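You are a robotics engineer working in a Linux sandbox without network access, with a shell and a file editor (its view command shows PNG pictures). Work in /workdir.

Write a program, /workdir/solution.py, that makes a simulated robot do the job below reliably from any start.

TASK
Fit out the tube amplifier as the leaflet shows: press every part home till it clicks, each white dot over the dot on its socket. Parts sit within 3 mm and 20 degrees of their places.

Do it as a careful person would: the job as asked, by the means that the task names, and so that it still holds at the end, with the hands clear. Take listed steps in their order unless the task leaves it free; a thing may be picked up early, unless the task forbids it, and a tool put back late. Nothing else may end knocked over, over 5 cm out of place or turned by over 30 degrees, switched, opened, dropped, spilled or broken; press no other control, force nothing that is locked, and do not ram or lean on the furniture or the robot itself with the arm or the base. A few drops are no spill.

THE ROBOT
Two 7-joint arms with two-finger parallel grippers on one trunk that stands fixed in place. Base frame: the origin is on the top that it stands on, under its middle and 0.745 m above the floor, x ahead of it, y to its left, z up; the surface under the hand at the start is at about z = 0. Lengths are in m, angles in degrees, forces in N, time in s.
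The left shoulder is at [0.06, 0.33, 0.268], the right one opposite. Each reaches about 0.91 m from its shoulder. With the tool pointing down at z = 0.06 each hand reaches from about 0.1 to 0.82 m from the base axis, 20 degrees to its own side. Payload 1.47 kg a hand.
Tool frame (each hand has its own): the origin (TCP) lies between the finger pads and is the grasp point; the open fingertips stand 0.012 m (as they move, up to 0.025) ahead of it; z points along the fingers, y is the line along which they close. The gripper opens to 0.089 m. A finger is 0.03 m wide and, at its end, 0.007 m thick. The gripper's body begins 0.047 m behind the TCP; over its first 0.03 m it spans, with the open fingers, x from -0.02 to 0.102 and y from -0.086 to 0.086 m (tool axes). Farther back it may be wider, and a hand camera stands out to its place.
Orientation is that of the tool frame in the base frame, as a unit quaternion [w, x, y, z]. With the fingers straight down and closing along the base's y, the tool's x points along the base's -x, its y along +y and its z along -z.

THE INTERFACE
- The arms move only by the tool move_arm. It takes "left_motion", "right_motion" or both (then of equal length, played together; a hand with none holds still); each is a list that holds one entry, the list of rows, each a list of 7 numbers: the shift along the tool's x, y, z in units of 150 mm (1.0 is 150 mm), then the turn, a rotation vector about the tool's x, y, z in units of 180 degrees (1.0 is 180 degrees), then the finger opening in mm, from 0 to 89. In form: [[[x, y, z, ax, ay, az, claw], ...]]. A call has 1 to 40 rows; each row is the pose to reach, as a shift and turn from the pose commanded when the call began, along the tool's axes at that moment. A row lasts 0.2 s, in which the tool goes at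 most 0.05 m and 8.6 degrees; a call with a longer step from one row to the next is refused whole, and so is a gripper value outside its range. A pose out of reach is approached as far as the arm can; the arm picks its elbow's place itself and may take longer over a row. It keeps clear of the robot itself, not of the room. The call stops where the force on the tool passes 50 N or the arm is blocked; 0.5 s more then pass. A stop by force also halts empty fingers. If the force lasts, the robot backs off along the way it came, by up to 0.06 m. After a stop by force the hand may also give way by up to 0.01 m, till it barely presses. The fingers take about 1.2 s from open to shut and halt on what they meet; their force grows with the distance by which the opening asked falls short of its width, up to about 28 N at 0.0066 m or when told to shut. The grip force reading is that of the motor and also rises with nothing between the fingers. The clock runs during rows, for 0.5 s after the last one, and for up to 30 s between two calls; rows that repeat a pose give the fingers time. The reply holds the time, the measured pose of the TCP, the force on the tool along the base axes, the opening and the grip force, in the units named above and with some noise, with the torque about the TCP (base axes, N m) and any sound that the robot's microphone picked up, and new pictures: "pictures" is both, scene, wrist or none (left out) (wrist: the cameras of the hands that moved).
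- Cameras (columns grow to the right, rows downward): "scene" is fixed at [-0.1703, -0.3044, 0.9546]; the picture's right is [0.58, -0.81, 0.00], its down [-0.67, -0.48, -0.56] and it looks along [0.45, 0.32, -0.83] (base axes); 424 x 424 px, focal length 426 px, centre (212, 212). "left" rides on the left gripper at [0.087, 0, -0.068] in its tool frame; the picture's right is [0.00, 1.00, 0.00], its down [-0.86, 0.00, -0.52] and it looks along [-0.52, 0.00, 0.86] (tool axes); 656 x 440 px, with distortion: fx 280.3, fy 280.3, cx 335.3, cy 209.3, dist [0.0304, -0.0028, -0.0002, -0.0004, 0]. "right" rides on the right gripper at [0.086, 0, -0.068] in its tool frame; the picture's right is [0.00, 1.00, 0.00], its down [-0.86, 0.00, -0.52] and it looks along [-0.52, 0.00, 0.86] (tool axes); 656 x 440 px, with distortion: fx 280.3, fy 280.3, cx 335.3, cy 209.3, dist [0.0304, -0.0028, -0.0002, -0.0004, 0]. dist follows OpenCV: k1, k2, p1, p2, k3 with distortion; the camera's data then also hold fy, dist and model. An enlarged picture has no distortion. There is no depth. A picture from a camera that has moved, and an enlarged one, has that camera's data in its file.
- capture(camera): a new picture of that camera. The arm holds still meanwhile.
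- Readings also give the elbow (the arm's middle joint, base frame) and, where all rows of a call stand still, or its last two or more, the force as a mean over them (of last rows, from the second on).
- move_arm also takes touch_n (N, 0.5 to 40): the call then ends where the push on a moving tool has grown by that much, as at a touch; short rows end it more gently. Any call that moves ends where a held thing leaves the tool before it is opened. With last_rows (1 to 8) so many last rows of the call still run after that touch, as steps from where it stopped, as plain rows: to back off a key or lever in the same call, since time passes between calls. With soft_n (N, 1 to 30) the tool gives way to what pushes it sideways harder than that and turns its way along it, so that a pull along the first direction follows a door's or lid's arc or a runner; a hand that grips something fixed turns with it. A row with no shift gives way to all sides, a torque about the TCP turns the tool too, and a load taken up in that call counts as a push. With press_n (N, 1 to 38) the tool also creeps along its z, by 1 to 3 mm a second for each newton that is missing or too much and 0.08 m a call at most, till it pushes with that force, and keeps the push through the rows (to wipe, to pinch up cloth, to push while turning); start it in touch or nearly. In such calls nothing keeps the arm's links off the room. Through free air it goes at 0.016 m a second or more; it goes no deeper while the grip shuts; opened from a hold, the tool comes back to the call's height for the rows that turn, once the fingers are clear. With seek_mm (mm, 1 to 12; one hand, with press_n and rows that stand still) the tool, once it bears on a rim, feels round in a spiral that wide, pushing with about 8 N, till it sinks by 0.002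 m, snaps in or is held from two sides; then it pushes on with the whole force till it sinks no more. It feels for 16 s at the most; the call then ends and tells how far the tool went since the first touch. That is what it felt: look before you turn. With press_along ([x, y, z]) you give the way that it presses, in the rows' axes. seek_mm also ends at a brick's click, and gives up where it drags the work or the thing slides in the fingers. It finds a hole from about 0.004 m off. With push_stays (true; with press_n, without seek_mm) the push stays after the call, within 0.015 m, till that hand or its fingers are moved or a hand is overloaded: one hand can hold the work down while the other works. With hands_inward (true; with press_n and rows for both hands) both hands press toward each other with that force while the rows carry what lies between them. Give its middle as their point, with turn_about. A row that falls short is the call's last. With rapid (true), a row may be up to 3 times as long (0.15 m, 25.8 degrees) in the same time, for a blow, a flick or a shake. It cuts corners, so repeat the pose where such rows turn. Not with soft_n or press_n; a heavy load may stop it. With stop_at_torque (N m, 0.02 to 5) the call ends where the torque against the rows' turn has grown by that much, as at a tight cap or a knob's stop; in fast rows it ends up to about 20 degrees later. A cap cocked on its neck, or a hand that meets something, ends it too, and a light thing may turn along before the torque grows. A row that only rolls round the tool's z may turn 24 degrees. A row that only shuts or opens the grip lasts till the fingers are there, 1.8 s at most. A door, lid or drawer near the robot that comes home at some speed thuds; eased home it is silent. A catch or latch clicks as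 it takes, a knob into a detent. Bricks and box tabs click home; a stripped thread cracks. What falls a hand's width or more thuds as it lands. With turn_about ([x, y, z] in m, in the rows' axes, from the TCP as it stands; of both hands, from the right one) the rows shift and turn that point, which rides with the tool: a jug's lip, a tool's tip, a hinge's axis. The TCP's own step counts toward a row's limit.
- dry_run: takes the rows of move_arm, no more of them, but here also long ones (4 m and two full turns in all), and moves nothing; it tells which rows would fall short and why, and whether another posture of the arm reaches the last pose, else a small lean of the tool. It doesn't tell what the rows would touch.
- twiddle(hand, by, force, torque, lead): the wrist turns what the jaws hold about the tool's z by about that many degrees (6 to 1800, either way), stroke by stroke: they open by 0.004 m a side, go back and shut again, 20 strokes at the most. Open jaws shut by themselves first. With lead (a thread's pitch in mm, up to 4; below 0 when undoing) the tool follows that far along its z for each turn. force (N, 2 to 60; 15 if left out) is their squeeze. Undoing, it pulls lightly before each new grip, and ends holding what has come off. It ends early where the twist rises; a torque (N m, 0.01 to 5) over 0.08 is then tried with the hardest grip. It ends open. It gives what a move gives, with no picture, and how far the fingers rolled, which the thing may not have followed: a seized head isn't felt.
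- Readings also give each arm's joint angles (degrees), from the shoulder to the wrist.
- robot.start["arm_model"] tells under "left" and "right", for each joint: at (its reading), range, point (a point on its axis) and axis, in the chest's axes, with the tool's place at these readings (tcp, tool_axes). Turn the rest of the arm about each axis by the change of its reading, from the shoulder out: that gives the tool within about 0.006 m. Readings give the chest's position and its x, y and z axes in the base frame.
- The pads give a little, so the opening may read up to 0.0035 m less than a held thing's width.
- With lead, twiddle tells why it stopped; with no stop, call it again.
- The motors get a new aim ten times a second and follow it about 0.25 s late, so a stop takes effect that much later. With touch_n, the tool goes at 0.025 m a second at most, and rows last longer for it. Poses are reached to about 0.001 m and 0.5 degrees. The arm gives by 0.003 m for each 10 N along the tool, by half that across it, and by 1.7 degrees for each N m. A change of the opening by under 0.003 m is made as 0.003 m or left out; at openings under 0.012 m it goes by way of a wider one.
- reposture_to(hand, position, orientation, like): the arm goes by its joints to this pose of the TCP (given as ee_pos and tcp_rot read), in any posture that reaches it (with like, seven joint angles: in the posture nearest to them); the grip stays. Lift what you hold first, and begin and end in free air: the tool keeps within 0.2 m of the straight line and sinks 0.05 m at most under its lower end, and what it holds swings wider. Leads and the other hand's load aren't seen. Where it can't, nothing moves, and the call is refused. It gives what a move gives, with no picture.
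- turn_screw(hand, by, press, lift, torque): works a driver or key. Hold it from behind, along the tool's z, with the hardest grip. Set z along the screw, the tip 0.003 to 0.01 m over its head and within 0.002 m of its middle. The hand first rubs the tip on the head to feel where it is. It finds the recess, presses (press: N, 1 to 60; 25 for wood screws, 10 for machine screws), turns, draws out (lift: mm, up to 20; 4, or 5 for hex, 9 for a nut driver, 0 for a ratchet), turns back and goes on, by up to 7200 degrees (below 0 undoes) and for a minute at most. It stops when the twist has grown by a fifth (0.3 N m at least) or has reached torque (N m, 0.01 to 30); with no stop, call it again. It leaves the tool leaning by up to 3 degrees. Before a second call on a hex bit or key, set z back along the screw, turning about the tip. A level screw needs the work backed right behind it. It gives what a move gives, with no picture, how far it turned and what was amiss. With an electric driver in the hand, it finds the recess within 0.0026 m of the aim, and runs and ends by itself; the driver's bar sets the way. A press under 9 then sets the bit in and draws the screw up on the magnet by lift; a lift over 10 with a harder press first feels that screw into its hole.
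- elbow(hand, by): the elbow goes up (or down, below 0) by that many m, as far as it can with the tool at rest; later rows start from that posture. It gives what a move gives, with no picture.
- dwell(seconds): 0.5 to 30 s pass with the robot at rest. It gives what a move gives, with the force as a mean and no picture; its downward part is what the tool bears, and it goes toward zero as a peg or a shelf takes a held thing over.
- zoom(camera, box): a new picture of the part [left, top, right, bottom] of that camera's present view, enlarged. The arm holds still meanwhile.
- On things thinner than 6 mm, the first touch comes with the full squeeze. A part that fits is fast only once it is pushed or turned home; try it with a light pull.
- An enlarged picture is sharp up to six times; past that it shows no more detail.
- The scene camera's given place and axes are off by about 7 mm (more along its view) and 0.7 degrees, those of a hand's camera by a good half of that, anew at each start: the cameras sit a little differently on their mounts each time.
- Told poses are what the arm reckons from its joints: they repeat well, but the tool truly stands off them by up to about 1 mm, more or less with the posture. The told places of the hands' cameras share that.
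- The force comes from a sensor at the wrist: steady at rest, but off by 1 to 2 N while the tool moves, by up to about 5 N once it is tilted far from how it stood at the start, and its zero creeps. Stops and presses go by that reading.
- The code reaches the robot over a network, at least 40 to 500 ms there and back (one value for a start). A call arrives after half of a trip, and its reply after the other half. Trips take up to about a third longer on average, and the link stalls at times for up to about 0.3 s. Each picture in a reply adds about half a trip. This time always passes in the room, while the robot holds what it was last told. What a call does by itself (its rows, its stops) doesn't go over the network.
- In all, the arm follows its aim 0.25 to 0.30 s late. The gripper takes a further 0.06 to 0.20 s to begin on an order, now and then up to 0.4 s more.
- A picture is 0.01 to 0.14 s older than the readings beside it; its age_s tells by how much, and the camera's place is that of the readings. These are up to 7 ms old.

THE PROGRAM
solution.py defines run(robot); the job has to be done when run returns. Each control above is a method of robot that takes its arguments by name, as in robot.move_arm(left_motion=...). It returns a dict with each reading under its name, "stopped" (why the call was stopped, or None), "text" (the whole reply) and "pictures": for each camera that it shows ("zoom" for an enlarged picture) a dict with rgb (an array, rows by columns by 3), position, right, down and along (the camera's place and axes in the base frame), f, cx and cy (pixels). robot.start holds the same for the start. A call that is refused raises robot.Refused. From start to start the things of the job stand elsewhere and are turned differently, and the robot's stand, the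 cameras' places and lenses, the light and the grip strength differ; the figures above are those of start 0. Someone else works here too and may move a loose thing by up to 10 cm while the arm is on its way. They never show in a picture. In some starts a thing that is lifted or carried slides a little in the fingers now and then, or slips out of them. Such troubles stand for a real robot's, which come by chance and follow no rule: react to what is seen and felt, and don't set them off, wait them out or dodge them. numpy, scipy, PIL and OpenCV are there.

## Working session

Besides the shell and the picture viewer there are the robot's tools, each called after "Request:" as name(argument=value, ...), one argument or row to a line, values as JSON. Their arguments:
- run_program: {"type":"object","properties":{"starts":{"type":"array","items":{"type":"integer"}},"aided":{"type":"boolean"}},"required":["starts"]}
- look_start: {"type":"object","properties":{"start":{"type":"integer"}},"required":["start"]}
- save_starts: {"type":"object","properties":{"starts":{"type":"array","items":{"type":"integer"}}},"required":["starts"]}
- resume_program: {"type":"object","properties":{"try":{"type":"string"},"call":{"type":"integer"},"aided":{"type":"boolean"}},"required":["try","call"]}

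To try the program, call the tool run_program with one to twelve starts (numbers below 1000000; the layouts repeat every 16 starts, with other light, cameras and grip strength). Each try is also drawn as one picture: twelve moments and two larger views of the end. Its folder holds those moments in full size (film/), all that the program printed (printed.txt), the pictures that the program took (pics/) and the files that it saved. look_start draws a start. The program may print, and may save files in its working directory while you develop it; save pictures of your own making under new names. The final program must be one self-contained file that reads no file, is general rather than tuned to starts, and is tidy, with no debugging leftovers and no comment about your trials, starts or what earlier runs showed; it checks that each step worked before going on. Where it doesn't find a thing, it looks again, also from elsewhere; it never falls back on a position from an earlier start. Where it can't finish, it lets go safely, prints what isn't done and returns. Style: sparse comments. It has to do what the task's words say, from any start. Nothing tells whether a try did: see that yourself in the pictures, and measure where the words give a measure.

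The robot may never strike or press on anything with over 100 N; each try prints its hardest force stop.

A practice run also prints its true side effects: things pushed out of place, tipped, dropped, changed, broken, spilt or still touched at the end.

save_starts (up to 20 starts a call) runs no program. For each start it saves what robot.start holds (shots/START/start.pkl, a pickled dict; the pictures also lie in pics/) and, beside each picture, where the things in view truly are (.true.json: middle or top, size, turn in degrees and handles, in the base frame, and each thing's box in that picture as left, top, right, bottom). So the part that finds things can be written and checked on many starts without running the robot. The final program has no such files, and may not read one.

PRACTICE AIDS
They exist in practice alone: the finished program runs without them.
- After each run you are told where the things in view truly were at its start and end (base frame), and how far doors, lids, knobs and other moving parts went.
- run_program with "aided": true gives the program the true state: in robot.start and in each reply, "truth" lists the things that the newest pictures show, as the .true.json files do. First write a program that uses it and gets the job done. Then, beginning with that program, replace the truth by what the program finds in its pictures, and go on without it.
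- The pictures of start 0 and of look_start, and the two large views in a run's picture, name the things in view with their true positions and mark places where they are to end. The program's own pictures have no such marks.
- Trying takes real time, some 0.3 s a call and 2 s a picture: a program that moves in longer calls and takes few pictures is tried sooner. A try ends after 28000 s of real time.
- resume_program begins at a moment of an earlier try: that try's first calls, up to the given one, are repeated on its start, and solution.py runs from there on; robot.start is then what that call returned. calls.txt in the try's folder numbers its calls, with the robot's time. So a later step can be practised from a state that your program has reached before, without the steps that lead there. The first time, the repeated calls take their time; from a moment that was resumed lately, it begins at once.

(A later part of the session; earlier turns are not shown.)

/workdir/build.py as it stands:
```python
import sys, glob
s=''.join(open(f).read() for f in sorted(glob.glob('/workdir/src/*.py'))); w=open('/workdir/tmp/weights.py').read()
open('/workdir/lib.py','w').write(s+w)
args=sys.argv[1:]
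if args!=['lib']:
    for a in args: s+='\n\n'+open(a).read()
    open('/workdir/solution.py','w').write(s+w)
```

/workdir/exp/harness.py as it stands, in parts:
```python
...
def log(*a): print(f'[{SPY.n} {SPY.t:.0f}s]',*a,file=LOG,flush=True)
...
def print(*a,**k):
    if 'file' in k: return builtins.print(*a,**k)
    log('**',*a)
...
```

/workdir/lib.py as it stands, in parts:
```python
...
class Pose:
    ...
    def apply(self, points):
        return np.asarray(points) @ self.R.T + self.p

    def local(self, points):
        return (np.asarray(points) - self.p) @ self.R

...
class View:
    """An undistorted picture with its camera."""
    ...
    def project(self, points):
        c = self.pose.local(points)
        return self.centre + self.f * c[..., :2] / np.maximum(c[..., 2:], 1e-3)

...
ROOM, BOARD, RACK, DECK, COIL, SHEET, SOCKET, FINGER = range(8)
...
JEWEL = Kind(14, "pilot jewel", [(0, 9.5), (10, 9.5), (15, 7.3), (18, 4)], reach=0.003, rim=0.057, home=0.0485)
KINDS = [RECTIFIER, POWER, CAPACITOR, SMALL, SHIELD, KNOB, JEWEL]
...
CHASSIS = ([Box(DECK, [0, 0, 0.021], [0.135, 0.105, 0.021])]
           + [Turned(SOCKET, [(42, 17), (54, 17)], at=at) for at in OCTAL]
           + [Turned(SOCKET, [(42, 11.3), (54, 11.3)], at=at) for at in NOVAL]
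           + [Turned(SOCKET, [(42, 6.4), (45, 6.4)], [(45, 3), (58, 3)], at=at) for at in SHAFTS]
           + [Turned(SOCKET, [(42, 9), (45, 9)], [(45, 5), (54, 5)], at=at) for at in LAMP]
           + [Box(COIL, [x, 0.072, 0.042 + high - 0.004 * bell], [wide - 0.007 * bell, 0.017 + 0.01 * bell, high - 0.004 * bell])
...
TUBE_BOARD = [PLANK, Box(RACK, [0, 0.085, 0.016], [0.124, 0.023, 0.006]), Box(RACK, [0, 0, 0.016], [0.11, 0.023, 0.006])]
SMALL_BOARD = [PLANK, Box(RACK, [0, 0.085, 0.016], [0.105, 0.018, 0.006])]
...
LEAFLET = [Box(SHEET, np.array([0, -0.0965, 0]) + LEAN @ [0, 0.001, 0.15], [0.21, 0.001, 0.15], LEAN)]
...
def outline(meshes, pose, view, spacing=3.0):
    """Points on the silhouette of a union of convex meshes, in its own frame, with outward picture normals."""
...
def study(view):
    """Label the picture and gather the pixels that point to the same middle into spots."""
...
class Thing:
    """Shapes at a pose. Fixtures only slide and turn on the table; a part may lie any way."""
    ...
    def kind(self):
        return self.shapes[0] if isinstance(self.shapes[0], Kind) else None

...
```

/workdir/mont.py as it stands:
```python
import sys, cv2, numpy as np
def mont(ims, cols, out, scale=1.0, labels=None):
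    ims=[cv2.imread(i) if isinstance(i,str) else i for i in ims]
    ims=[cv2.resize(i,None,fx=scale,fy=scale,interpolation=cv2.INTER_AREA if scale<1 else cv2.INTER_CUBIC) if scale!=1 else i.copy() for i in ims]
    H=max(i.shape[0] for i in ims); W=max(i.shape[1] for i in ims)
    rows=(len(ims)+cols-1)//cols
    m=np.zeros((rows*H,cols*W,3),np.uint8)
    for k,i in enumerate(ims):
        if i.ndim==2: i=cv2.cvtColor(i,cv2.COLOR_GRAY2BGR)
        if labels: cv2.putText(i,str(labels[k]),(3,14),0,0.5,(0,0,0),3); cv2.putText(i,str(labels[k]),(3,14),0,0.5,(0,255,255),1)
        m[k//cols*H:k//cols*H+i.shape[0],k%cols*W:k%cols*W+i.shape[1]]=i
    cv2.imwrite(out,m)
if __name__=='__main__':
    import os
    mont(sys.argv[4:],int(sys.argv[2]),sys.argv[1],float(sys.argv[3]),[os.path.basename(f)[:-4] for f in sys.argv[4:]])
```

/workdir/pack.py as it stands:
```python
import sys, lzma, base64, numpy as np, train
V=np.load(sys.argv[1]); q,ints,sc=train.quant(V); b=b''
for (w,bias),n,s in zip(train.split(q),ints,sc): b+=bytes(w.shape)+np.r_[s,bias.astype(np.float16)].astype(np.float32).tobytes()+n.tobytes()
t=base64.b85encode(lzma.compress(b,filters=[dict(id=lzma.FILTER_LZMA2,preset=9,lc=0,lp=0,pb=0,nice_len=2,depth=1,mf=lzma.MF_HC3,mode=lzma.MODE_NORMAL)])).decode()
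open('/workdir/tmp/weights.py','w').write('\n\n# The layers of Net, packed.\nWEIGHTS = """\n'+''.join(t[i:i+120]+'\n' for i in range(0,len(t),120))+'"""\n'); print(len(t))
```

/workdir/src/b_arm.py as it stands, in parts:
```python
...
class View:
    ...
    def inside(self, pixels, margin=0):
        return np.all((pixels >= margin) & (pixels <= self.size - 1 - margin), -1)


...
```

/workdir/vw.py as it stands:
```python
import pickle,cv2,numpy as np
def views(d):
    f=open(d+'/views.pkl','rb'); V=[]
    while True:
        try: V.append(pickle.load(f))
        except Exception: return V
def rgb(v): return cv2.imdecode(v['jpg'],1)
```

```bash
cd /workdir && export OMP_NUM_THREADS=1; python3 pack.py tmp/net5.npy; python3 build.py lib; cat > lg.sh <<'E'
#!/bin/bash
# lg.sh run pattern
sed -E 's/np\.(float64|int64)\(([^)]*)\)/\2/g; s/ +/ /g' runs/$1/log.txt | grep -E "${2:-.}" | cut -c1-${3:-200}
E
chmod +x lg.sh; for s in 52 67 56; do echo == $s; ./lg.sh 027_start$s '\*\*|found|fetch|bear|pushed|thumb|heard|REFUSED|STOPPED|Error' 170 | awk '{k=$0; sub(/^\[[^]]*\] /,"",k); if(c[k]++<2)print}' | head -24; done; ./lg.sh 027_start55 'bear|pushed|stands|heard'; ls -la runs/015_start32 runs/020_start48 ds/b* | head -30
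```

```text
84375
== 52
[34 45s] found [1, 4, 2, 3, 3, 3, 1] fix [(0, 0.94), (2, 0.96), (1, 0.96), (3, 0.74)] trim [[0.5, 3.4, 5.7], [-2.2, -4.3, -8.7]]
[34 45s] fetch pilot jewel
[41 62s] ** Setback: the pilot jewel is not where it was
[41 62s] fetch pilot jewel
[41 62s] ** Setback: no loose pilot jewel is in sight
[76 107s] found [1, 4, 2, 3, 3, 3, 1] fix [(0, 0.91), (2, 0.94), (1, 0.95), (3, 0.66)] trim [[0.6, 3.2, 5.6], [-2.6, -4.3, -8.8]]
[85 127s] ** Setback: the pilot jewel is not where it was
[86 129s] ** Setback: no loose pilot jewel is in sight
[120 170s] found [1, 4, 2, 3, 3, 3, 1] fix [(0, 0.91), (2, 0.96), (1, 0.96), (3, 0.74)] trim [[0.9, 3.7, 5.7], [-1.8, -4.6, -8.5]]
[164 238s] found [1, 4, 2, 3, 3, 3, 1] fix [(0, 0.93), (2, 0.96), (1, 0.95), (3, 0.7)] trim [[0.6, 3.4, 5.7], [-2.1, -4.7, -8.5]]
[208 303s] found [1, 4, 2, 3, 3, 2, 1] fix [(0, 0.9), (2, 0.96), (1, 0.95), (3, 0.67)] trim [[0.5, 3.6, 5.8], [-2.3, -4.5, -8.9]]
[256 370s] found [1, 4, 2, 3, 3, 3, 1] fix [(0, 0.91), (2, 0.95), (1, 0.95), (3, 0.73)] trim [[0.4, 3.8, 5.9], [-1.8, -4.5, -8.5]]
[256 370s] fetch knob
[256 370s] REFUSED reposture_to it found no way there; nothing moved [0.17632116490081762, -0.20410829505720152, 0.19247849197314051] [ 77. 16. -0. 103. 2. 61. 106.] [arr
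[256 370s] REFUSED reposture_to it found no way there; nothing moved [0.17632116490081762, -0.20410829505720152, 0.24247849197314053] [ 77. 14. -0. 97. 2. 68. 106.] [arra
[259 382s] ** Setback: the left hand stopped short
[259 382s] fetch knob
[259 382s] REFUSED reposture_to it found no way there; nothing moved [0.17568825336444505, -0.20327166190845708, 0.19247849197314051] [ 77. 15. -0. 104. 1. 59. 137.] [arr
[259 382s] REFUSED reposture_to it found no way there; nothing moved [0.17568825336444505, -0.20327166190845708, 0.24247849197314053] [ 77. 13. -0. 99. 1. 67. 137.] [arra
[259 382s] REFUSED reposture_to it found no way there; nothing moved [0.17568825336444505, -0.20327166190845708, 0.3024784919731405] [ 77. 12. -0. 90. 1. 77. 137.] [array
[260 385s] REFUSED reposture_to it found no way there; nothing moved [0.17568825336444505, -0.20327166190845708, 0.19247849197314051] [ 77. 15. -0. 104. 1. 59. 137.] [arr
[261 387s] REFUSED reposture_to it found no way there; nothing moved [0.17568825336444505, -0.20327166190845708, 0.24247849197314053] [ 77. 13. -0. 99. 1. 67. 137.] [arra
[262 388s] REFUSED reposture_to it found no way there; nothing moved [0.17568825336444505, -0.20327166190845708, 0.3024784919731405] [ 77. 12. -0. 90. 1. 77. 137.] [array
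[265 392s] ** Setback: the left hand has no clear way to its goal
== 67
[34 44s] found [1, 4, 2, 3, 3, 3, 1] fix [(0, 0.93), (2, 0.97), (1, 0.92), (3, 0.79)] trim [[-0.1, 0.8, 6.3], [-0.4, -3.6, 5.2]]
[34 44s] fetch pilot jewel
[58 92s] fetch pilot jewel
[67 108s] ** Setback: the chassis or a board is not where it was
[104 157s] found [1, 4, 2, 3, 3, 3, 1] fix [(0, 0.96), (2, 0.96), (1, 0.94), (3, 0.62)] trim [[-0.7, 0.9, 6.4], [-0.7, -3.7, 5.1]]
[112 177s] ** Setback: the chassis or a board is not where it was
[147 221s] found [1, 4, 2, 3, 3, 3, 1] fix [(0, 0.93), (2, 0.95), (1, 0.92), (3, 0.8)] trim [[-0.4, 1.3, 6.6], [-0.6, -4.2, 5.1]]
[190 285s] found [1, 4, 2, 3, 3, 3, 1] fix [(0, 0.93), (2, 0.95), (1, 0.93), (3, 0.76)] trim [[-0.3, 1.3, 6.4], [-0.6, -3.7, 5.1]]
[234 350s] found [1, 4, 2, 3, 3, 3, 1] fix [(0, 0.94), (2, 0.93), (1, 0.93), (3, 0.7)] trim [[-0.3, 1.0, 6.3], [-0.7, -4.0, 5.1]]
[280 418s] found [1, 4, 2, 3, 3, 3, 1] fix [(0, 0.91), (2, 0.96), (1, 0.93), (3, 0.78)] trim [[-0.1, 1.5, 6.4], [-0.3, -4.3, 5.4]]
[298 456s] ** Setback: the right hand has no clear way to its goal
[298 456s] ** Setback: the right hand has no clear way to its goal
[300 463s] REFUSED reposture_to it found no way there; nothing moved [0.31130876275396685, -0.048691237246015866, 0.20879292522327253] [ 40. -39. 16. 171. 22. 7. -10.] [a
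[307 478s] fetch knob
[335 525s] ** Setback: the knob does not show clearly in the fingers
[352 552s] fetch knob
[366 575s] ** Setback: the fingers did not close on the knob as they should
[369 582s] REFUSED reposture_to it found no way there; nothing moved [0.18008342331783211, -0.18728117380939233, 0.1923442887417113] [ 76. 14. -0. 106. 1. 61. 76.] [array
[369 582s] REFUSED reposture_to it found no way there; nothing moved [0.18008342331783211, -0.18728117380939233, 0.24234428874171132] [ 76. 11. -0. 100. 1. 68. 76.] [arra
[372 588s] ** Setback: the left hand stopped short
[386 609s] ** Setback: the fingers did not close on the knob as they should
[388 614s] REFUSED reposture_to it found no way there; nothing moved [0.17956676453405818, -0.18592396536442996, 0.1923442887417113] [ 77. 13. -0. 107. 1. 60. 106.] [arra
[389 615s] REFUSED reposture_to it found no way there; nothing moved [0.17956676453405818, -0.18592396536442996, 0.24234428874171132] [ 76. 11. -0. 102. 1. 67. 106.] [arr
[393 622s] ** Setback: the left hand stopped short
== 56
[34 48s] found [1, 4, 2, 2, 3, 3, 1] fix [(0, 0.88), (2, 0.96), (1, 0.96), (3, 0.71)] trim [[-0.9, 0.9, 4.8], [1.5, 1.1, 1.1]]
[34 48s] fetch rectifier tube
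[53 87s] ** Setback: the right hand stopped short
[55 89s] ** Setback: the right hand stopped short
 return self.arrive(self.robot.move_arm(**{self.name + "_motion": [rows]}, **options), goal)
[384 574s] heard: snap
[384 574s] bear 56.5:0 54.1:0 52.3:-0 50.7:-0 48.4:0 48.2:4 48.0:9 47.9:11 46.9:12
[385 575s] pushed None True [ 0.7 -2.7 -1.2]
[386 575s] stands False 0.36 [-3.3 -1.2 3.2 -4.2 0.4 3.2]
-rw-r--r-- 1 agent agent 20654445 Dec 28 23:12 ds/b018_start0.pkl
-rw-r--r-- 1 agent agent  6222178 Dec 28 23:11 ds/b018_start1.pkl
-rw-r--r-- 1 agent agent 30745379 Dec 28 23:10 ds/b020_start48.pkl
-rw-r--r-- 1 agent agent 35835535 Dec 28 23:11 ds/b020_start51.pkl
-rw-r--r-- 1 agent agent 38628604 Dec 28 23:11 ds/b020_start54.pkl

runs/015_start32:
total 5840
drwxr-xr-x  2 agent agent    4096 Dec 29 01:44 .
drwxr-xr-x 61 agent agent    4096 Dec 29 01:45 ..
-rw-r--r--  1 agent agent     920 Jan  1  1970 calls.txt
-rw-r--r--  1 agent agent    6522 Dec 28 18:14 cams.pkl
-rw-r--r--  1 agent agent 4363058 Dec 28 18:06 data.pkl
-rw-r--r--  1 agent agent 1565062 Jan  1  1970 film.png
-rw-r--r--  1 agent agent       0 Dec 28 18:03 printed.txt
-rw-r--r--  1 agent agent   21931 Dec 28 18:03 solution.py

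runs/020_start48:
total 29096
drwxr-xr-x  2 agent agent     4096 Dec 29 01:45 .
drwxr-xr-x 61 agent agent     4096 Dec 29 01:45 ..
-rw-r--r--  1 agent agent    25455 Jan  1  1970 calls.txt
-rw-r--r--  1 agent agent  1437477 Jan  1  1970 film.png
-rw-r--r--  1 agent agent    43823 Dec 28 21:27 log.txt
-rw-r--r--  1 agent agent    28235 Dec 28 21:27 moves.txt
-rw-r--r--  1 agent agent       29 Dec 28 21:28 printed.txt
-rw-r--r--  1 agent agent   164837 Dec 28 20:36 solution.py
-rw-r--r--  1 agent agent 28073210 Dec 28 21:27 views.pkl
```

```bash
cd /workdir && export OMP_NUM_THREADS=1; cat > rv.py <<'E'
"""offline helpers for views.pkl of harness runs"""
from lib import *
import lib, vw, pickle, sys
from mont import mont
np.set_printoptions(precision=1,suppress=True,linewidth=170)
NAMES=['rectifier','power','capacitor','radio','shield','knob','jewel']
FIX=[CHASSIS,TUBE_BOARD,SMALL_BOARD,LEAFLET]
def why(r): return next(f for f in r['stack'] if f not in('view','travel','g','follow','capture','<listcomp>','_stands'))
def mk(r,net=True):
    v=View.__new__(View); v.rgb=vw.rgb(r); v.f,v.centre,v.size,v.hand=r['f'],r['centre'],r['size'],r['hand']; v.told=Pose(*r['told']); v.pose=Pose(*r['pose']); v.tool=Pose(*r['tool']); v.r=r
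    return study(v) if net else v
def recs(run): return vw.views('/workdir/runs/'+run)
PAL=np.array([[0,0,0],[90,140,200],[40,80,140],[110,110,110],[60,60,60],[230,230,230],[0,160,0],[200,0,200],[0,100,255],[0,0,255],[255,100,0],[255,255,0],[150,255,150],[0,255,255],[255,150,255]],np.uint8)
def labs(v): return cv2.resize(PAL[v.odds[...,:-1].argmax(-1)],tuple(v.size.tolist()),interpolation=cv2.INTER_NEAREST)
def draw(v,things,label=False,col=(0,255,0)):
    im=labs(v) if label else np.ascontiguousarray(v.rgb[...,::-1])
    for t in things:
        for s in t.shapes:
            if s.label==ROOM or v.pose.local(t.pose.apply(s.corners))[:,2].min()<.02: continue
            try: pts=outline(s.meshes,t.pose,v,2)[0]
            except Exception: continue
            for u in v.project(t.pose.apply(pts)): im[int(round(u[1])),int(round(u[0]))]=col
    return im
def crop(im,u,w,h):
    x,y=int(np.clip(u[0]-w/2,0,im.shape[1]-w)),int(np.clip(u[1]-h/2,0,im.shape[0]-h)); return im[y:y+h,x:x+w]
def grid(ims,cols,out,scale=1):
    h,w=ims[0].shape[:2]; ims=ims+[np.zeros_like(ims[0])]*(-len(ims)%cols)
    g=np.vstack([np.hstack(ims[i:i+cols]) for i in range(0,len(ims),cols)]); cv2.imwrite(out,cv2.resize(g,None,fx=scale,fy=scale,interpolation=cv2.INTER_CUBIC))
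def heldof(r):
    for name,(tool,w,h) in zip(('left','right'),r['hands']):
        if h: return name,Pose(*tool),Thing([KINDS[h[0]-8]],Pose(*h[1]))
def fixtures(r): return [Thing(FIX[k],Pose(*P)) for k,P in r['fixtures']]
def loose(r): return [Thing([KINDS[l-8]],Pose(*P)) for l,P in r['loose']]
def truth(r,kind,point):
    c=[t for t in r['truth'] if NAMES[kind.label-8] in t['name']]
    return min(c,key=lambda t:np.linalg.norm(point-t['centre'])) if c else None
E
cat > tmp/a.py <<'E'
import sys; sys.path.insert(0,'/workdir')
from rv import *
R=recs('027_start55'); ims=[]
for r in R:
    if r['n'] in (55,64,70,75,79):
        v=mk(r); n,T,h=heldof(r); h.pose=T@h.pose; u=v.project(h.middle); print(r['n'],why(r),r['hand'])
        ims+=[crop(draw(v,[h]),u,300,300),crop(draw(v,[h],True,(255,255,255)),u,300,300)]
grid(ims[0::2]+ims[1::2],len(ims)//2,'tmp/o.png')
E
python3 tmp/a.py
```

```text
55 pass_over right
64 inspect left
70 inspect left
75 measure right
79 press_home right
```

View /workdir/tmp/o.png

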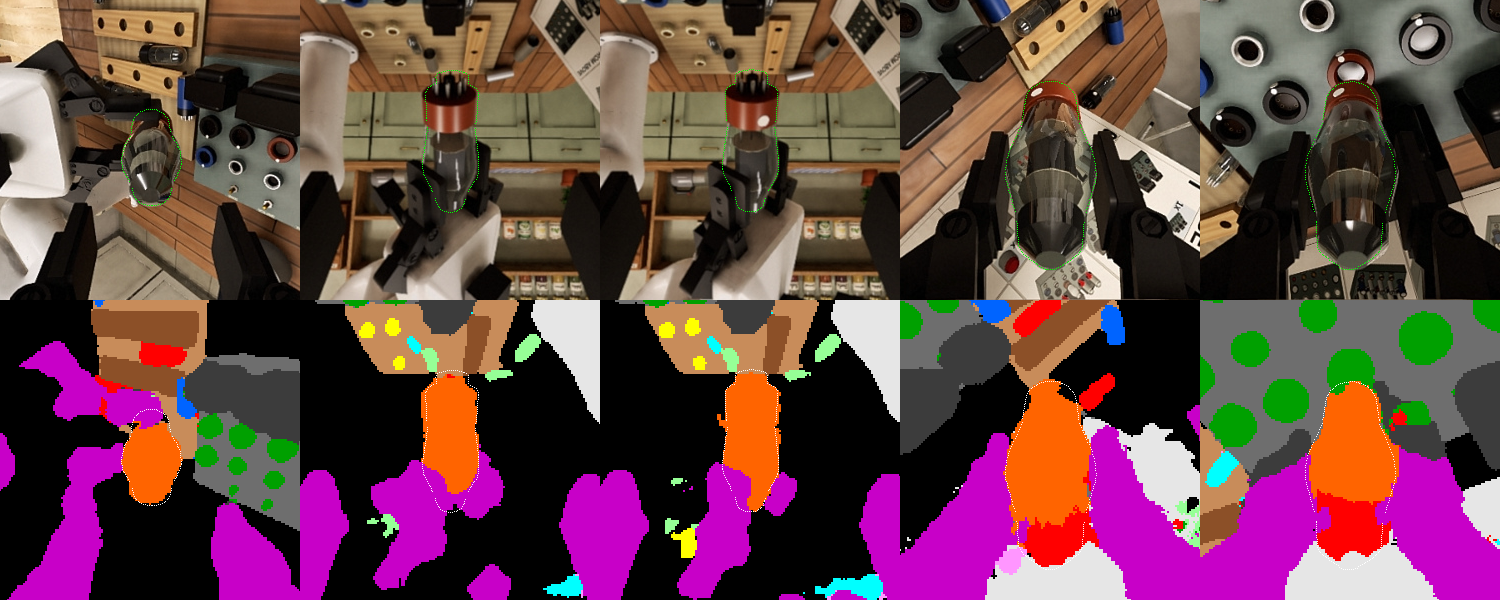

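```bash
cd /workdir && export OMP_NUM_THREADS=1; ./lg.sh 027_start52 . 170 | sed -n 3,6p;  ./lg.sh 027_start67 . 170 | sed -n 3,16p; ./lg.sh 027_start67 . 170 | grep -A22 "^\[307 " | head -32; cat > tmp/a.py <<'E'
import sys; sys.path.insert(0,'/workdir')
from rv import *
ims=[]
for run,lo,hi in (('027_start52',35,41),('027_start67',59,67)):
  for r in recs(run):
    if lo<=r['n']<=hi:
        v=mk(r); T=fixtures(r)+loose(r); print(r['n'],why(r),r['hand'],[(t.middle*1000,t.tilt) for t in loose(r) if t.kind is JEWEL])
        ims+=[draw(v,T),labs(v)]
grid(ims[0::2]+ims[1::2],len(ims)//2,'tmp/o.png',.7)
E
python3 tmp/a.py
```

```text
[34 45s] fetch pilot jewel
[41 62s] recheck [(0.64, 195, 3.7), (0.0, 0, 0.0), (0.98, 481, 1.6)]
[41 62s] ** Setback: the pilot jewel is not where it was
[41 62s] fetch pilot jewel
[34 44s] fetch pilot jewel
[42 61s] recheck [(0.0, 1, 0.0), (0.0, 0, 0.0), (0.94, 144, 1.1)]
[42 61s] take left [142. 420. 10.] 
[49 75s] grip left shift cost 5.5 lean 19 w 18.6 open 29 F [0.2 0.2 0. ]
[50 76s] width 21.3 force [0.2 0.4 0.2]
[51 78s] set_down left
[58 92s] fetch pilot jewel
[67 108s] recheck [(0.37, 373, 1.1), (0.67, 2, 1.0), (0.9, 439, 1.0)]
[67 108s] ** Setback: the chassis or a board is not where it was
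[67 108s] survey
[104 157s] found [1, 4, 2, 3, 3, 3, 1] fix [(0, 0.96), (2, 0.96), (1, 0.94), (3, 0.62)] trim [[-0.7, 0.9, 6.4], [-0.7, -3.7, 5.1]]
[104 157s] fetch pilot jewel
[112 177s] recheck [(0.36, 210, 1.1), (0.0, 0, 0.0), (0.95, 426, 1.3)]
[112 177s] ** Setback: the chassis or a board is not where it was
[307 478s] fetch knob
[316 494s] recheck [(0.91, 718, 2.1), (0.92, 75, 1.5), (0.79, 18, 3.9)]
[316 494s] take left [216. -75. 15.] 
[323 505s] grip left crown cost 0.7 lean 0 w 24.6 open 41 F [-0.3 -0.1 0.8]
[323 505s] before true-est [ 0. 2.6 -1.2] tilt 87 0 yaw 0.0 -49
[324 506s] width 27.6 force [-0.3 -0.4 1.5]
[335 525s] refind [-1.7 -2.8 1.3 -2.7 1.9 2. ] 0.33 28
[335 525s] held foot [ 0.4 0. 31.1] tilt [-0. -0.] 0.75
[335 525s] held true-est [ 0.3 0.9 -2.4] tilt 124 45 yaw -66.0 -79
[335 525s] ** Setback: the knob does not show clearly in the fingers
[344 538s] refind [ 4.7 -2.7 -6.5 9.5 1.2 -5.3] 0.65 26
[345 538s] foot px [327.2 258. ]
[345 538s] held foot [ 5. -1.5 25. ] tilt [18.6 9.2] 0.59
[345 538s] held true-est [-10.3 -4.3 -4.5] tilt 120 41 yaw -61.0 3
[345 538s] press_home left
[345 538s] set_down left
[352 552s] fetch knob
[358 562s] recheck [(0.92, 555, 0.3), (0.91, 364, 2.0), (0.74, 38, 2.4)]
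[358 562s] take right [ 337. -117. 21.] 
[364 572s] grip right crown cost 0.0 lean 0 w 24.6 open 41 F [0.9 0.3 0.7]
[364 572s] before true-est [0.5 0.7 1.5] tilt 87 0 yaw -10.0 82
[366 575s] width 40.5 force [1. 0.2 0.7]
[366 575s] ** Setback: the fingers did not close on the knob as they should
37 look right [(array([150.5, 477.2,  19.8]), 0.0)]
41 look right [(array([150.5, 477.2,  19.8]), 0.0)]
63 look right [(array([240.3, 360. ,  22.7]), 0.3055217376438584)]
67 look right [(array([240.3, 360. ,  22.7]), 0.3055217376438584)]
```

View /workdir/tmp/o.png

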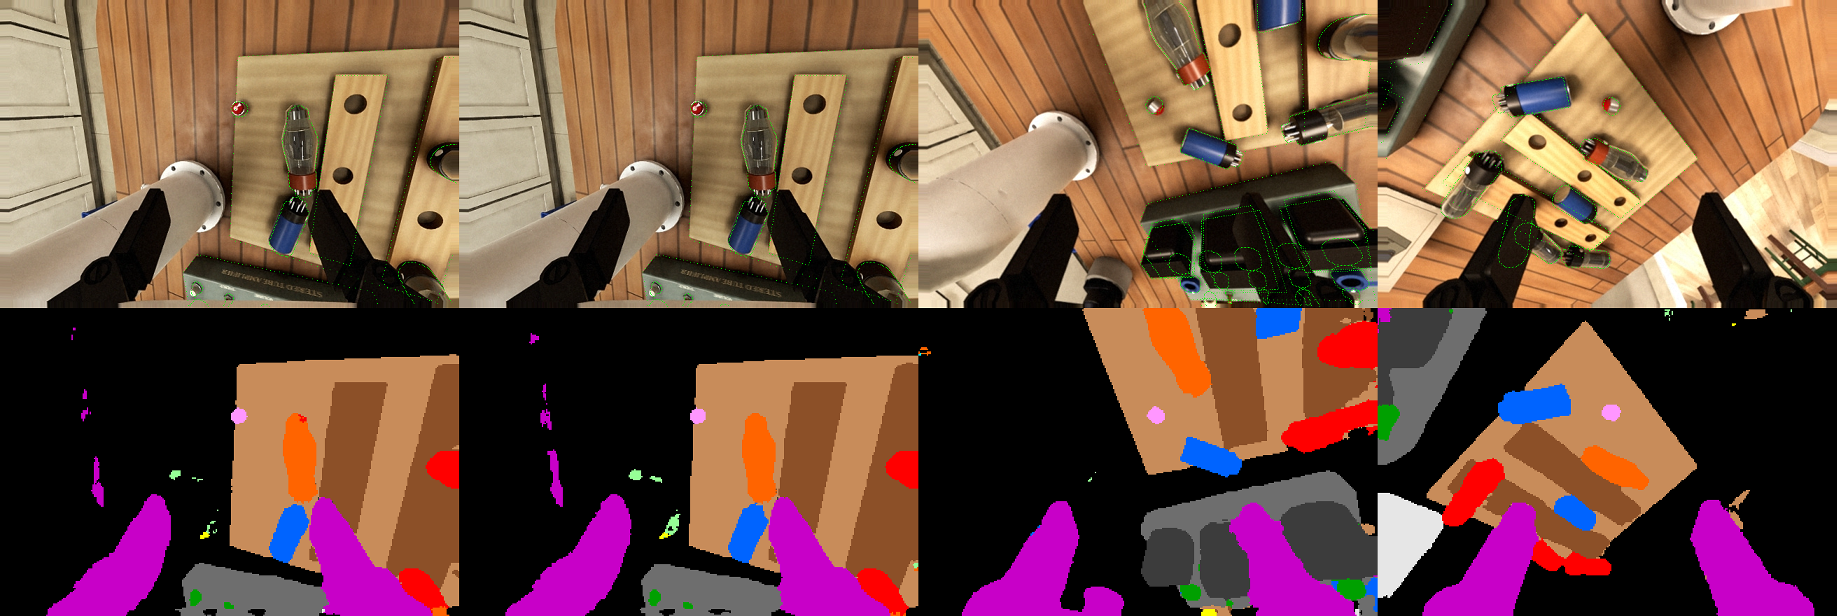

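```bash
cd /workdir && export OMP_NUM_THREADS=1; cat > tmp/a.py <<'E'
import sys; sys.path.insert(0,'/workdir')
from rv import *
ims=[];hs=[]
for run in ('027_start67','027_start52'):
  for r in recs(run):
    if why(r) in ('survey',): continue
    v=mk(r,False); best=None
    for t in r['truth']:
        if 'knob' in t['name'] or 'jewel' in t['name']:
            c=np.array(t['centre']); u=v.project(c); d=np.linalg.norm(c-v.pose.p)
            if v.inside(u,30) and (best is None or d<best[0]): best=d,u,t
    if best and best[0]<.28:
        study(v); im=cv2.resize(crop(v.rgb[...,::-1],best[1],72,72),(144,144),interpolation=cv2.INTER_CUBIC).copy()
        h=cv2.resize(v.odds[...,-1],tuple(v.size.tolist())); m=cv2.resize(v.odds[...,8:15].sum(-1).astype(np.float32)/255,tuple(v.size.tolist()))
        hh=cv2.resize(crop((cv2.applyColorMap(h,cv2.COLORMAP_JET)*m[...,None]).astype(np.uint8),best[1],72,72),(144,144))
        cv2.putText(im,f"{r['n']} {why(r)[:4]} {best[2]['tilt']}",(2,12),0,.45,(0,255,0),1); ims.append(np.vstack([im,hh]))
print(len(ims)); grid(ims[:36],12,'tmp/o.png')
E
python3 tmp/a.py
```

```text
51
```

View /workdir/tmp/o.png

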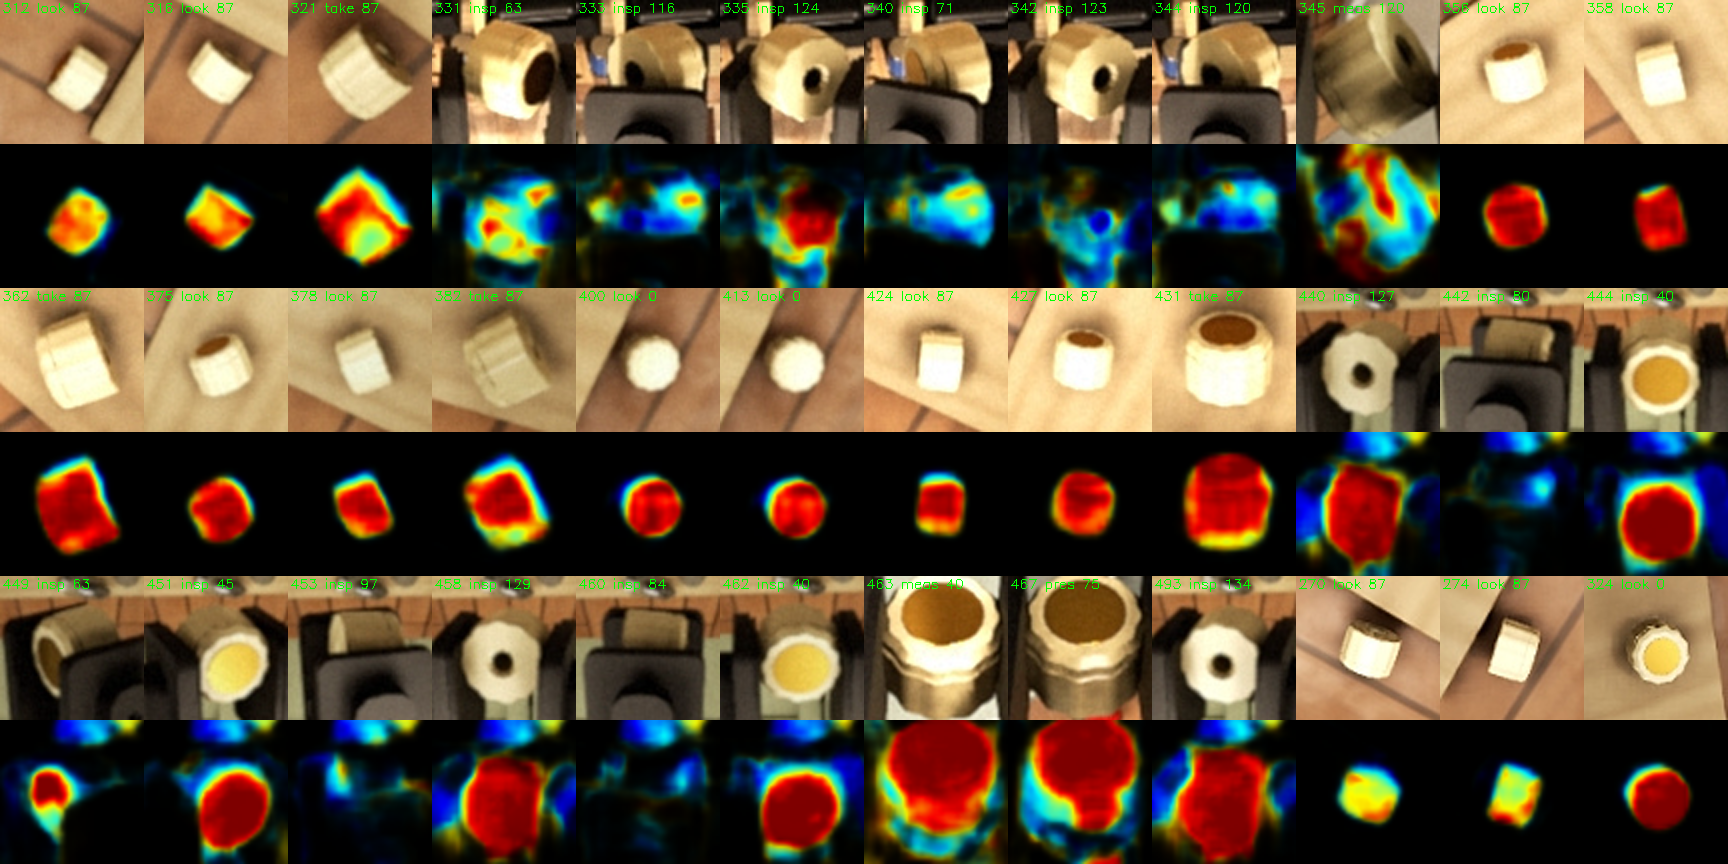

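```bash
cd /workdir && cat raster.py | head -70; sed -n 70,175p train.py; sed -n 70,100p mkds.py; ls -la ds/*.bin | wc -l; ls ds | tr '\n' ' '
```

```text
"""ids: 0..7 classes, 16+i part instance i, 255 ignore"""
from dev import *
from scipy.spatial import ConvexHull
_EQ={}
def planes(m):
    k=m.tobytes()
    if k not in _EQ:
        if len(_EQ)>3000: _EQ.clear()
        e=ConvexHull(m).equations; _EQ[k]=e[np.unique(np.round(e,5),axis=0,return_index=True)[1]].astype(np.float32)
    return _EQ[k]
def cast(v,pose,m,D):
    W,H=v.size; c=v.pose.local(pose.apply(m))
    if c[:,2].max()<.01: return None
    if c[:,2].min()>.01:
        u=v.centre+v.f*c[:,:2]/c[:,2:]; x0,y0=np.clip(np.floor(u.min(0)),0,v.size).astype(int); x1,y1=np.clip(np.ceil(u.max(0))+1,0,v.size).astype(int)
        if x1<=x0 or y1<=y0: return None
    else: x0,y0,x1,y1=0,0,W,H
    e=planes(m); rel=pose.inverse()@v.pose; n=(e[:,:3]@rel.R).astype(np.float32); off=(e[:,:3]@rel.p+e[:,3]).astype(np.float32)
    d=D[y0:y1,x0:x1]; lo=np.full(d.shape[:2],.005,np.float32); hi=np.full(d.shape[:2],9,np.float32)
    with np.errstate(all='ignore'):
        for a,b in zip(n,off):
            den=d[...,0]*a[0]+d[...,1]*a[1]+a[2]; t=-b/den
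            lo=np.where(den<0,np.maximum(lo,t),lo); hi=np.where(den>0,np.minimum(hi,t),hi)
    return (slice(y0,y1),slice(x0,x1)),np.where(lo<hi,lo,np.inf)
WEDGE=np.vstack([LEAFLET[0].meshes[0]+[0,.003,0],[[x,.1,0] for x in(-.21,.21)]])
ARM=lathe([(-.26,.06),(-.36,.07)],12)
def raster(v,fixtures,parts,hands):
    """fixtures [(shapes,pose)], parts [(kind,pose)], hands [(tool,opening,own)]"""
    W,H=v.size; D=((np.stack(np.meshgrid(np.arange(W),np.arange(H)),-1)-v.centre)/v.f).astype(np.float32)
    z=np.full((H,W),np.inf,np.float32); ids=np.zeros((H,W),np.uint8); rough=np.zeros((H,W),np.uint8)
    def draw(pose,m,i,r=0):
        h=cast(v,pose,m,D)
        if h is None: return
        s,t=h; k=t<z[s]; z[s][k]=t[k]; ids[s][k]=i; rough[s][k]=r
    for shapes,P in fixtures:
        for s in shapes:
            if s.label==ROOM: continue
            for m in s.meshes: draw(P,m,s.label,1 if s.label==COIL else 0)
        if shapes is LEAFLET: draw(P,WEDGE,255)
    for i,(kind,P) in enumerate(parts):
        for m in kind.meshes: draw(P,m,16+i)
    for tool,w,own in hands:
        for j,m in enumerate(gripper(w)):
            if own and j>6: break
            draw(tool,m,FINGER if j<6 else 255,4 if j in(0,3) else 2 if own else 3)
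        if not own: draw(tool,ARM,255,3)
    hs=np.zeros((H,W),np.uint8)
    for i,(kind,P) in enumerate(parts):
        m=ids==16+i
        if m.any(): hs[m]=np.clip(P.local(v.pose.apply(np.c_[D[m],np.ones(m.sum())]*z[m][:,None]))[:,2]/kind.length*255,0,255)
    k=v.f/280
    for r,n in((1,1.6*k),(2,11*k),(3,7*k),(4,2.5*k)):
        m=(rough==r).astype(np.uint8); ker=cv2.getStructuringElement(cv2.MORPH_ELLIPSE,(2*int(n)+1,)*2)
        band=cv2.dilate(m,ker)>cv2.erode(m,ker)
        ids[band&~((rough==4)&(r!=4))&~((r in(1,3))&(ids>=16)&(ids<255))]=255
    ends=np.array([np.r_[kind.label,v.project(P.p),v.project(P.apply([0,0,kind.length])),v.pose.local(P.apply([0,0,kind.length/2]))[2]/v.f*1000] for kind,P in parts]).reshape(-1,6)
    return np.dstack([ids,hs]),ends
PAL=np.array([[0,0,0],[0,120,120],[0,200,255],[0,160,0],[120,0,120],[200,200,200],[255,255,0],[255,120,0],[0,0,200],[255,0,255],[255,0,0],[0,255,0],[0,255,255],[128,128,255],[0,0,255],[60,60,60]],np.uint8)
def paint(rgb,ids,ends):
    if ids.ndim==3: ids=ids[...,0].copy()
    lut=np.full(256,15); lut[:8]=range(8); lut[16:16+len(ends)]=ends[:,0]; c=lut[ids]
    e=(cv2.morphologyEx(ids,cv2.MORPH_GRADIENT,np.ones((2,2)))>0)
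    im=(bgr(rgb)*.75+PAL[c]*.25).astype(np.uint8); im[c==15]=im[c==15]//2+60; return im
def layout(k):
    S=pickle.load(open(f'/workdir/tmp/stat{k}.pkl','rb')); parts=[]
    for l in pickle.load(open(f'/workdir/tmp/lab{k}.pkl','rb')):
        kind=KINDS[l['kind']]; ax=np.sin(np.radians(l['tilt']))*level(l['az'])+np.cos(np.radians(l['tilt']))*Z
        parts.append((kind,along(l['c']-ax*kind.length/2,ax)))
    return [(TUBE_BOARD,PP(S[1])),(SMALL_BOARD,PP(S[-1])),(LEAFLET,PP(S['leaf']))],parts
def shrink(v,k):
            items=[]
            for f in sorted(glob.glob(f'/workdir/ds/{pat}.pkl')):
                ms=pickle.load(open(f,'rb'))
                if 'jpg' in ms[0]: items+=[m for m in ms for _ in range({'inspect':1,'hover_check':2,'pass_over':2}.get(m['why'],1))]; continue
                mm=np.memmap(f[:-3]+'bin',np.uint8,'r')
                for m in ms: H,W,_=m['shape']; o=m['at']; m['a']=np.asarray(mm[o:o+H*W*3]).reshape(H,W,3); m['b']=np.asarray(mm[o+H*W*3:o+H*W*5]).reshape(H,W,2); items.append(m)
            if items: s.groups.append((items,w))
        s.p=np.array([w for _,w in s.groups]); s.p=s.p/s.p.sum()
    def pick(s,r):
        g=s.groups[r.choice(len(s.groups),p=s.p)][0]; m=g[r.integers(len(g))]
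        if 'jpg' not in m: return m
        a=cv2.imdecode(m['jpg'],1); b=cv2.imdecode(m['png'],0); W=a.shape[1]; return dict(m,a=a,b=np.dstack([b[:,:W],b[:,W:]]))
    def crop(s,r,m,c,mmpx,S,target=None,jit=.3):
        target=target or np.exp(r.uniform(np.log(.5),np.log(1.6))); k=np.clip(mmpx/target,.55,1.35); a=r.uniform(0,7)
        A=k*np.array([[np.cos(a),-np.sin(a)],[np.sin(a),np.cos(a)]])*(1+r.normal(0,.03,2))*[r.choice([-1,1]),1]
        M=np.c_[A,S/2+r.uniform(-jit,jit,2)*S-A@c]
        rgb=cv2.warpAffine(m['a'],M,(S,S),flags=cv2.INTER_CUBIC if r.random()<.6 else cv2.INTER_LINEAR,borderMode=cv2.BORDER_REFLECT).astype(F)
        ids,hs=cv2.split(cv2.warpAffine(m['b'],M,(S,S),flags=cv2.INTER_NEAREST,borderValue=(255,0)))
        e=m['ends'].copy(); e[:,1:3]=e[:,1:3]@A.T+M[:,2]; e[:,3:5]=e[:,3:5]@A.T+M[:,2]
        return rgb,ids,hs,e,mmpx/k
    def part(s,r,m):
        w=(m['vis']*m['ends'][:,5]**2>120)*(m['ends'][:,5]<2.1)*m.get('focus',1)
        if w.sum()==0: return None
        w=w*np.array([2,1,1.3,1.3,1.5,1.3,2.5])[m['ends'][:,0].astype(int)-8]
        i=r.choice(len(w),p=w/w.sum()); e=m['ends'][i]; return i,(e[1:3]+e[3:5])/2,e[5]
    def sample(s,r,S=160):
        m=s.pick(r); u=r.random(); p=s.part(r,m) if u<.62 else None; H,W,_=m['shape']
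        if p: c,mm=np.clip(p[1],30,[W-30,H-30]),p[2]
        elif u<.76 and len(m['sock']): c,mm=m['sock'][r.integers(len(m['sock']))].astype(float),m['scale']
        else: c,mm=r.uniform(50,[W-50,H-50]),m['scale']
        rgb,ids,hs,ends,mm=s.crop(r,m,c,mm,S)
        if r.random()<.15:
            k=cv2.GaussianBlur((ids==0).astype(F),(0,0),1.)[...,None]
            rgb=rgb*(1-k)+k*(rgb[...,r.permutation(3)]*r.uniform(.4,1.5,3).astype(F)+F(r.uniform(0,40)))
        if r.random()<.35:
            for _ in range(r.integers(1,4)):
                n=s.pick(r); p=s.part(r,n)
                if not p or p[2]/mm>1.35 or p[2]/mm<.5: continue
                a,b,h,e,_=s.crop(r,n,p[1],p[2],S,mm,.4); k=(b==16+p[0])
                if (cv2.dilate(k.astype(np.uint8),np.ones((5,5),np.uint8))&((b==255)|(b==7))).sum()>8: continue
                sh=cv2.blur(k.astype(F),(9,9)); rgb*=(1-F(r.uniform(0,.6))*np.roll(sh,r.integers(-3,4,2),(0,1)))[...,None]
                al=cv2.GaussianBlur(k.astype(F),(3,3),.6)[...,None]; rgb=rgb*(1-al)+a*al
                ids[k]=16+len(ends); hs[k]=h[k]; ends=np.vstack([ends,e[p[0]]])
        g=np.exp(r.normal(0,.16)+r.normal(0,.05,3)).astype(F); gam=F(np.exp(r.normal(0,.12)))
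        rgb=255*(np.maximum(rgb,0)/255*g)**gam
        grey=rgb@np.full((3,1),1/3,F); rgb=grey+(rgb-grey)*F(np.exp(r.normal(0,.13)))
        if r.random()<.3: rgb=cv2.GaussianBlur(rgb,(0,0),r.uniform(.4,1.))
        if r.random()<.6: rgb+=r.standard_normal(rgb.shape,F)*F(r.uniform(0,5))
        return np.clip(rgb,0,255),ids,hs,ends
CW=np.array([1,1,1.3,1,1,1,4,.7,3,3,3,4,3,5,6],F); EYE=np.eye(NC+1,dtype=F)[:,:NC]
def loss(out,ids,hs,ends):
    lut=np.full(256,NC); lut[:8]=range(8); lut[16:16+len(ends)]=ends[:,0]; c=lut[ids]
    T=(EYE[c[::2,::2]]+EYE[c[1::2,::2]]+EYE[c[::2,1::2]]+EYE[c[1::2,1::2]])*F(.25); mass=T@np.ones(NC,F)
    w=cv2.dilate(T@CW,np.ones((5,5),np.uint8))*(mass>.9)
    z=out[...,:NC]; e=np.exp(np.clip(z-z.max(-1,keepdims=True),-40,0)); p=e/(e@np.ones(NC,F))[...,None]; n=F(w.size)
    d=np.zeros_like(out); d[...,:NC]=(p-T)*(w/n)[...,None]; l1=-(w*((T*np.log(p+1e-7))@np.ones(NC,F))).sum()/n
    i=ids[::2,::2]; k=(i==ids[1::2,1::2])&(i>=16)&(i<255); l2=np.zeros(3)
    if k.any():
        j=i[k]-16; yy,xx=np.nonzero(k); u=np.stack([xx,yy],1)*2+.5; mid=(ends[:,1:3]+ends[:,3:5])/2; n=np.hypot(*(ends[:,3:5]-ends[:,1:3]).T)
        t=np.c_[(mid[j]-u)/UNIT,(hs[::2,::2][k]/255+hs[1::2,1::2][k]/255)-1]
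        area=np.bincount(j)[j]; size=n[j]+20/ends[j,5].clip(.6,1.3)
        ww=(.15*np.minimum(area,60)/60/area)[:,None]*np.c_[(60/size)[:,None]*[.7,.7],np.where(ends[j,0]==12,6.,2.5)]
        er=out[k][:,NC:]-t; eps=np.array([.15,.15,.5]); rt=np.sqrt(er**2+eps**2)
        e=ww*(rt-eps); l2=np.array([e[:,:2].sum(),e[ends[j,0]!=12,2].sum(),e[ends[j,0]==12,2].sum()]); dd=d[k]; dd[:,NC:]=ww*er/rt; d[k]=dd
    return d,l1,l2
def newton(G):
    X=G/(np.linalg.norm(G)+1e-9); tr=X.shape[0]>X.shape[1]; X=X.T if tr else X
    for _ in range(5): A=X@X.T; X=3.4445*X+(-4.775*A+2.0315*A@A)@X
    return X.T if tr else X
def quant(v,step=.22):
    q=v.copy(); ints=[]; sc=[]
    for i,(w,b) in enumerate(split(q)):
        s=np.float16(np.maximum(w.std()*(step if 0<i<len(SH)-1 else .04),np.abs(w).max()/127)).astype(F); n=np.round(w/s); w[:]=n*s; ints.append(n.astype(np.int8)); sc.append(s)
    return q,ints,sc
def work(W,Gs,seed,pats,B,conn):
    r=np.random.default_rng(seed); D=Data(pats); P=split(W); G=split(Gs)
    def step():
        Gs[:]=0; PT=[np.ascontiguousarray(w[::-1].transpose(0,2,1)) for w,_ in P]; L=np.zeros(4)
        for _ in range(B):
            rgb,ids,hs,ends=D.sample(r); out,tape,acts=forward(P,prep(rgb)); d,a,b=loss(out,ids,hs,ends); backward(P,PT,G,d,tape,acts); L+=np.r_[a,b]
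        return L/B
    if conn is None: return step
    while conn.recv(): conn.send(step())
if __name__=='__main__':
    name,init,steps,lr,pats=sys.argv[1],sys.argv[2],int(sys.argv[3]),float(sys.argv[4]),eval(sys.argv[5]); B=4
    N=OFF[-1]; W,G0,G1=[np.frombuffer(mp.RawArray('f',int(N)),F) for _ in range(3)]; r=np.random.default_rng(); V=np.zeros(N,F)
    if init=='-':
        for i,(w,b) in enumerate(split(V)):
            t,a,c=w.shape; w[:]=r.normal(0,np.sqrt(2/(t*a))*(.3 if t==9 and i else .1 if i==len(SH)-1 else .7),w.shape)
    else: V[:]=np.load(init)
    a,b=mp.Pipe(); pr=mp.Process(target=work,args=(W,G1,r.integers(1<<30),pats,B,b),daemon=True); pr.start(); step=work(W,G0,r.integers(1<<30),pats,B,None)
    M=np.zeros(N,F); M2=np.zeros(N,F); t0=time.time(); acc=[]; gn=None
    for it in range(1,steps+1):
        f=it/steps; W[:]=quant(V)[0] if f>.93 else V
        a.send(1); L=(step()+a.recv())/2; g=(G0+G1)/(2*B); acc.append(L)
        n=np.linalg.norm(g); gn=n if gn is None else .98*gn+.02*min(n,2*gn); g*=min(1,2*gn/n)
        l=lr*min(1,it/100)*min(1,(1-f)/.6+.01); M=.95*M+.05*g; M2=.995*M2+.005*g*g; U=.95*M+.05*g
        A=(U/(1-.95**it)/(np.sqrt(M2/(1-.995**it))+1e-9)).astype(F)
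        for i,((w,bb),(u,_),(aw,ab)) in enumerate(zip(split(V),split(U),split(A))):
            t,ci,co=w.shape; bb-=l*.5*ab
            if i==len(SH)-1: w-=l*.5*aw
            else: w*=1-l*.015; w-=l*newton(u.reshape(-1,co)).reshape(w.shape)
        if it%500==0 or it==50:
            print(it,np.mean(acc,0).round(4),round(time.time()-t0),flush=True); acc=[]; np.save(f'/workdir/tmp/{name}.npy',V)
    a.send(0); np.save(f'/workdir/tmp/{name}.npy',V)
        extra=cv2.morphologyEx(np.uint8((p>.8)&(lab<16)&(lab!=FINGER)&(lab!=SHEET)),cv2.MORPH_OPEN,np.ones((9,9),np.uint8))
        if why(r)=='survey' and len(meta)>20: lab[cv2.dilate(extra,np.ones((13,13),np.uint8))>0]=255
        for i in range(len(parts)):
            m=lab==16+i
            if i not in held and m.sum()>60 and p[m].mean()<.15 and why(r) in('survey','look','take'): lab[cv2.dilate(np.uint8(m),np.ones((9,9),np.uint8))>0]=255
        ids[...,0]=lab; focus=np.array([8. if i in held else 3. if P.p[2]>.04 and abs(P.axis[2])>.99 else 1 for i,(k,P) in enumerate(parts)])
        meta.append(dict(jpg=r['jpg'],png=cv2.imencode('.png',np.hstack([lab,ids[...,1]]))[1],shape=v.rgb.shape,ends=ends,vis=np.bincount(lab.ravel(),minlength=256)[16:16+len(ends)],focus=focus,
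                    scale=(v.pose.p[2]-.03)/v.f*1000,sock=np.argwhere(lab==SOCKET)[::40,::-1].astype(np.int16),why=why(r),n=r['n'])); v.rgb=v.odds=None
    pickle.dump(meta,open(f'/workdir/ds/b{os.path.basename(d)}.pkl','wb'))
def painted(m):
    a=cv2.imdecode(m['jpg'],1); b=cv2.imdecode(m['png'],0); return paint(a,b[:,:a.shape[1]].copy(),m['ends'])
if __name__=='__main__':
    for d in sys.argv[1:]: build(d,False)
16
a0.bin a0.pkl a1.bin a1.pkl a10.bin a10.pkl a11.bin a11.pkl a12.bin a12.pkl a13.bin a13.pkl a14.bin a14.pkl a15.bin a15.pkl a16.pkl a17.pkl a18.pkl a19.pkl a2.bin a2.pkl a20.pkl a21.pkl a22.pkl a23.pkl a24.pkl a25.pkl a26.pkl a27.pkl a28.pkl a29.pkl a3.bin a3.pkl a30.pkl a31.pkl a4.bin a4.pkl a5.bin a5.pkl a6.bin a6.pkl a7.bin a7.pkl a8.bin a8.pkl a9.bin a9.pkl b018_start0.pkl b018_start1.pkl b020_start48.pkl b020_start51.pkl b020_start54.pkl 
```

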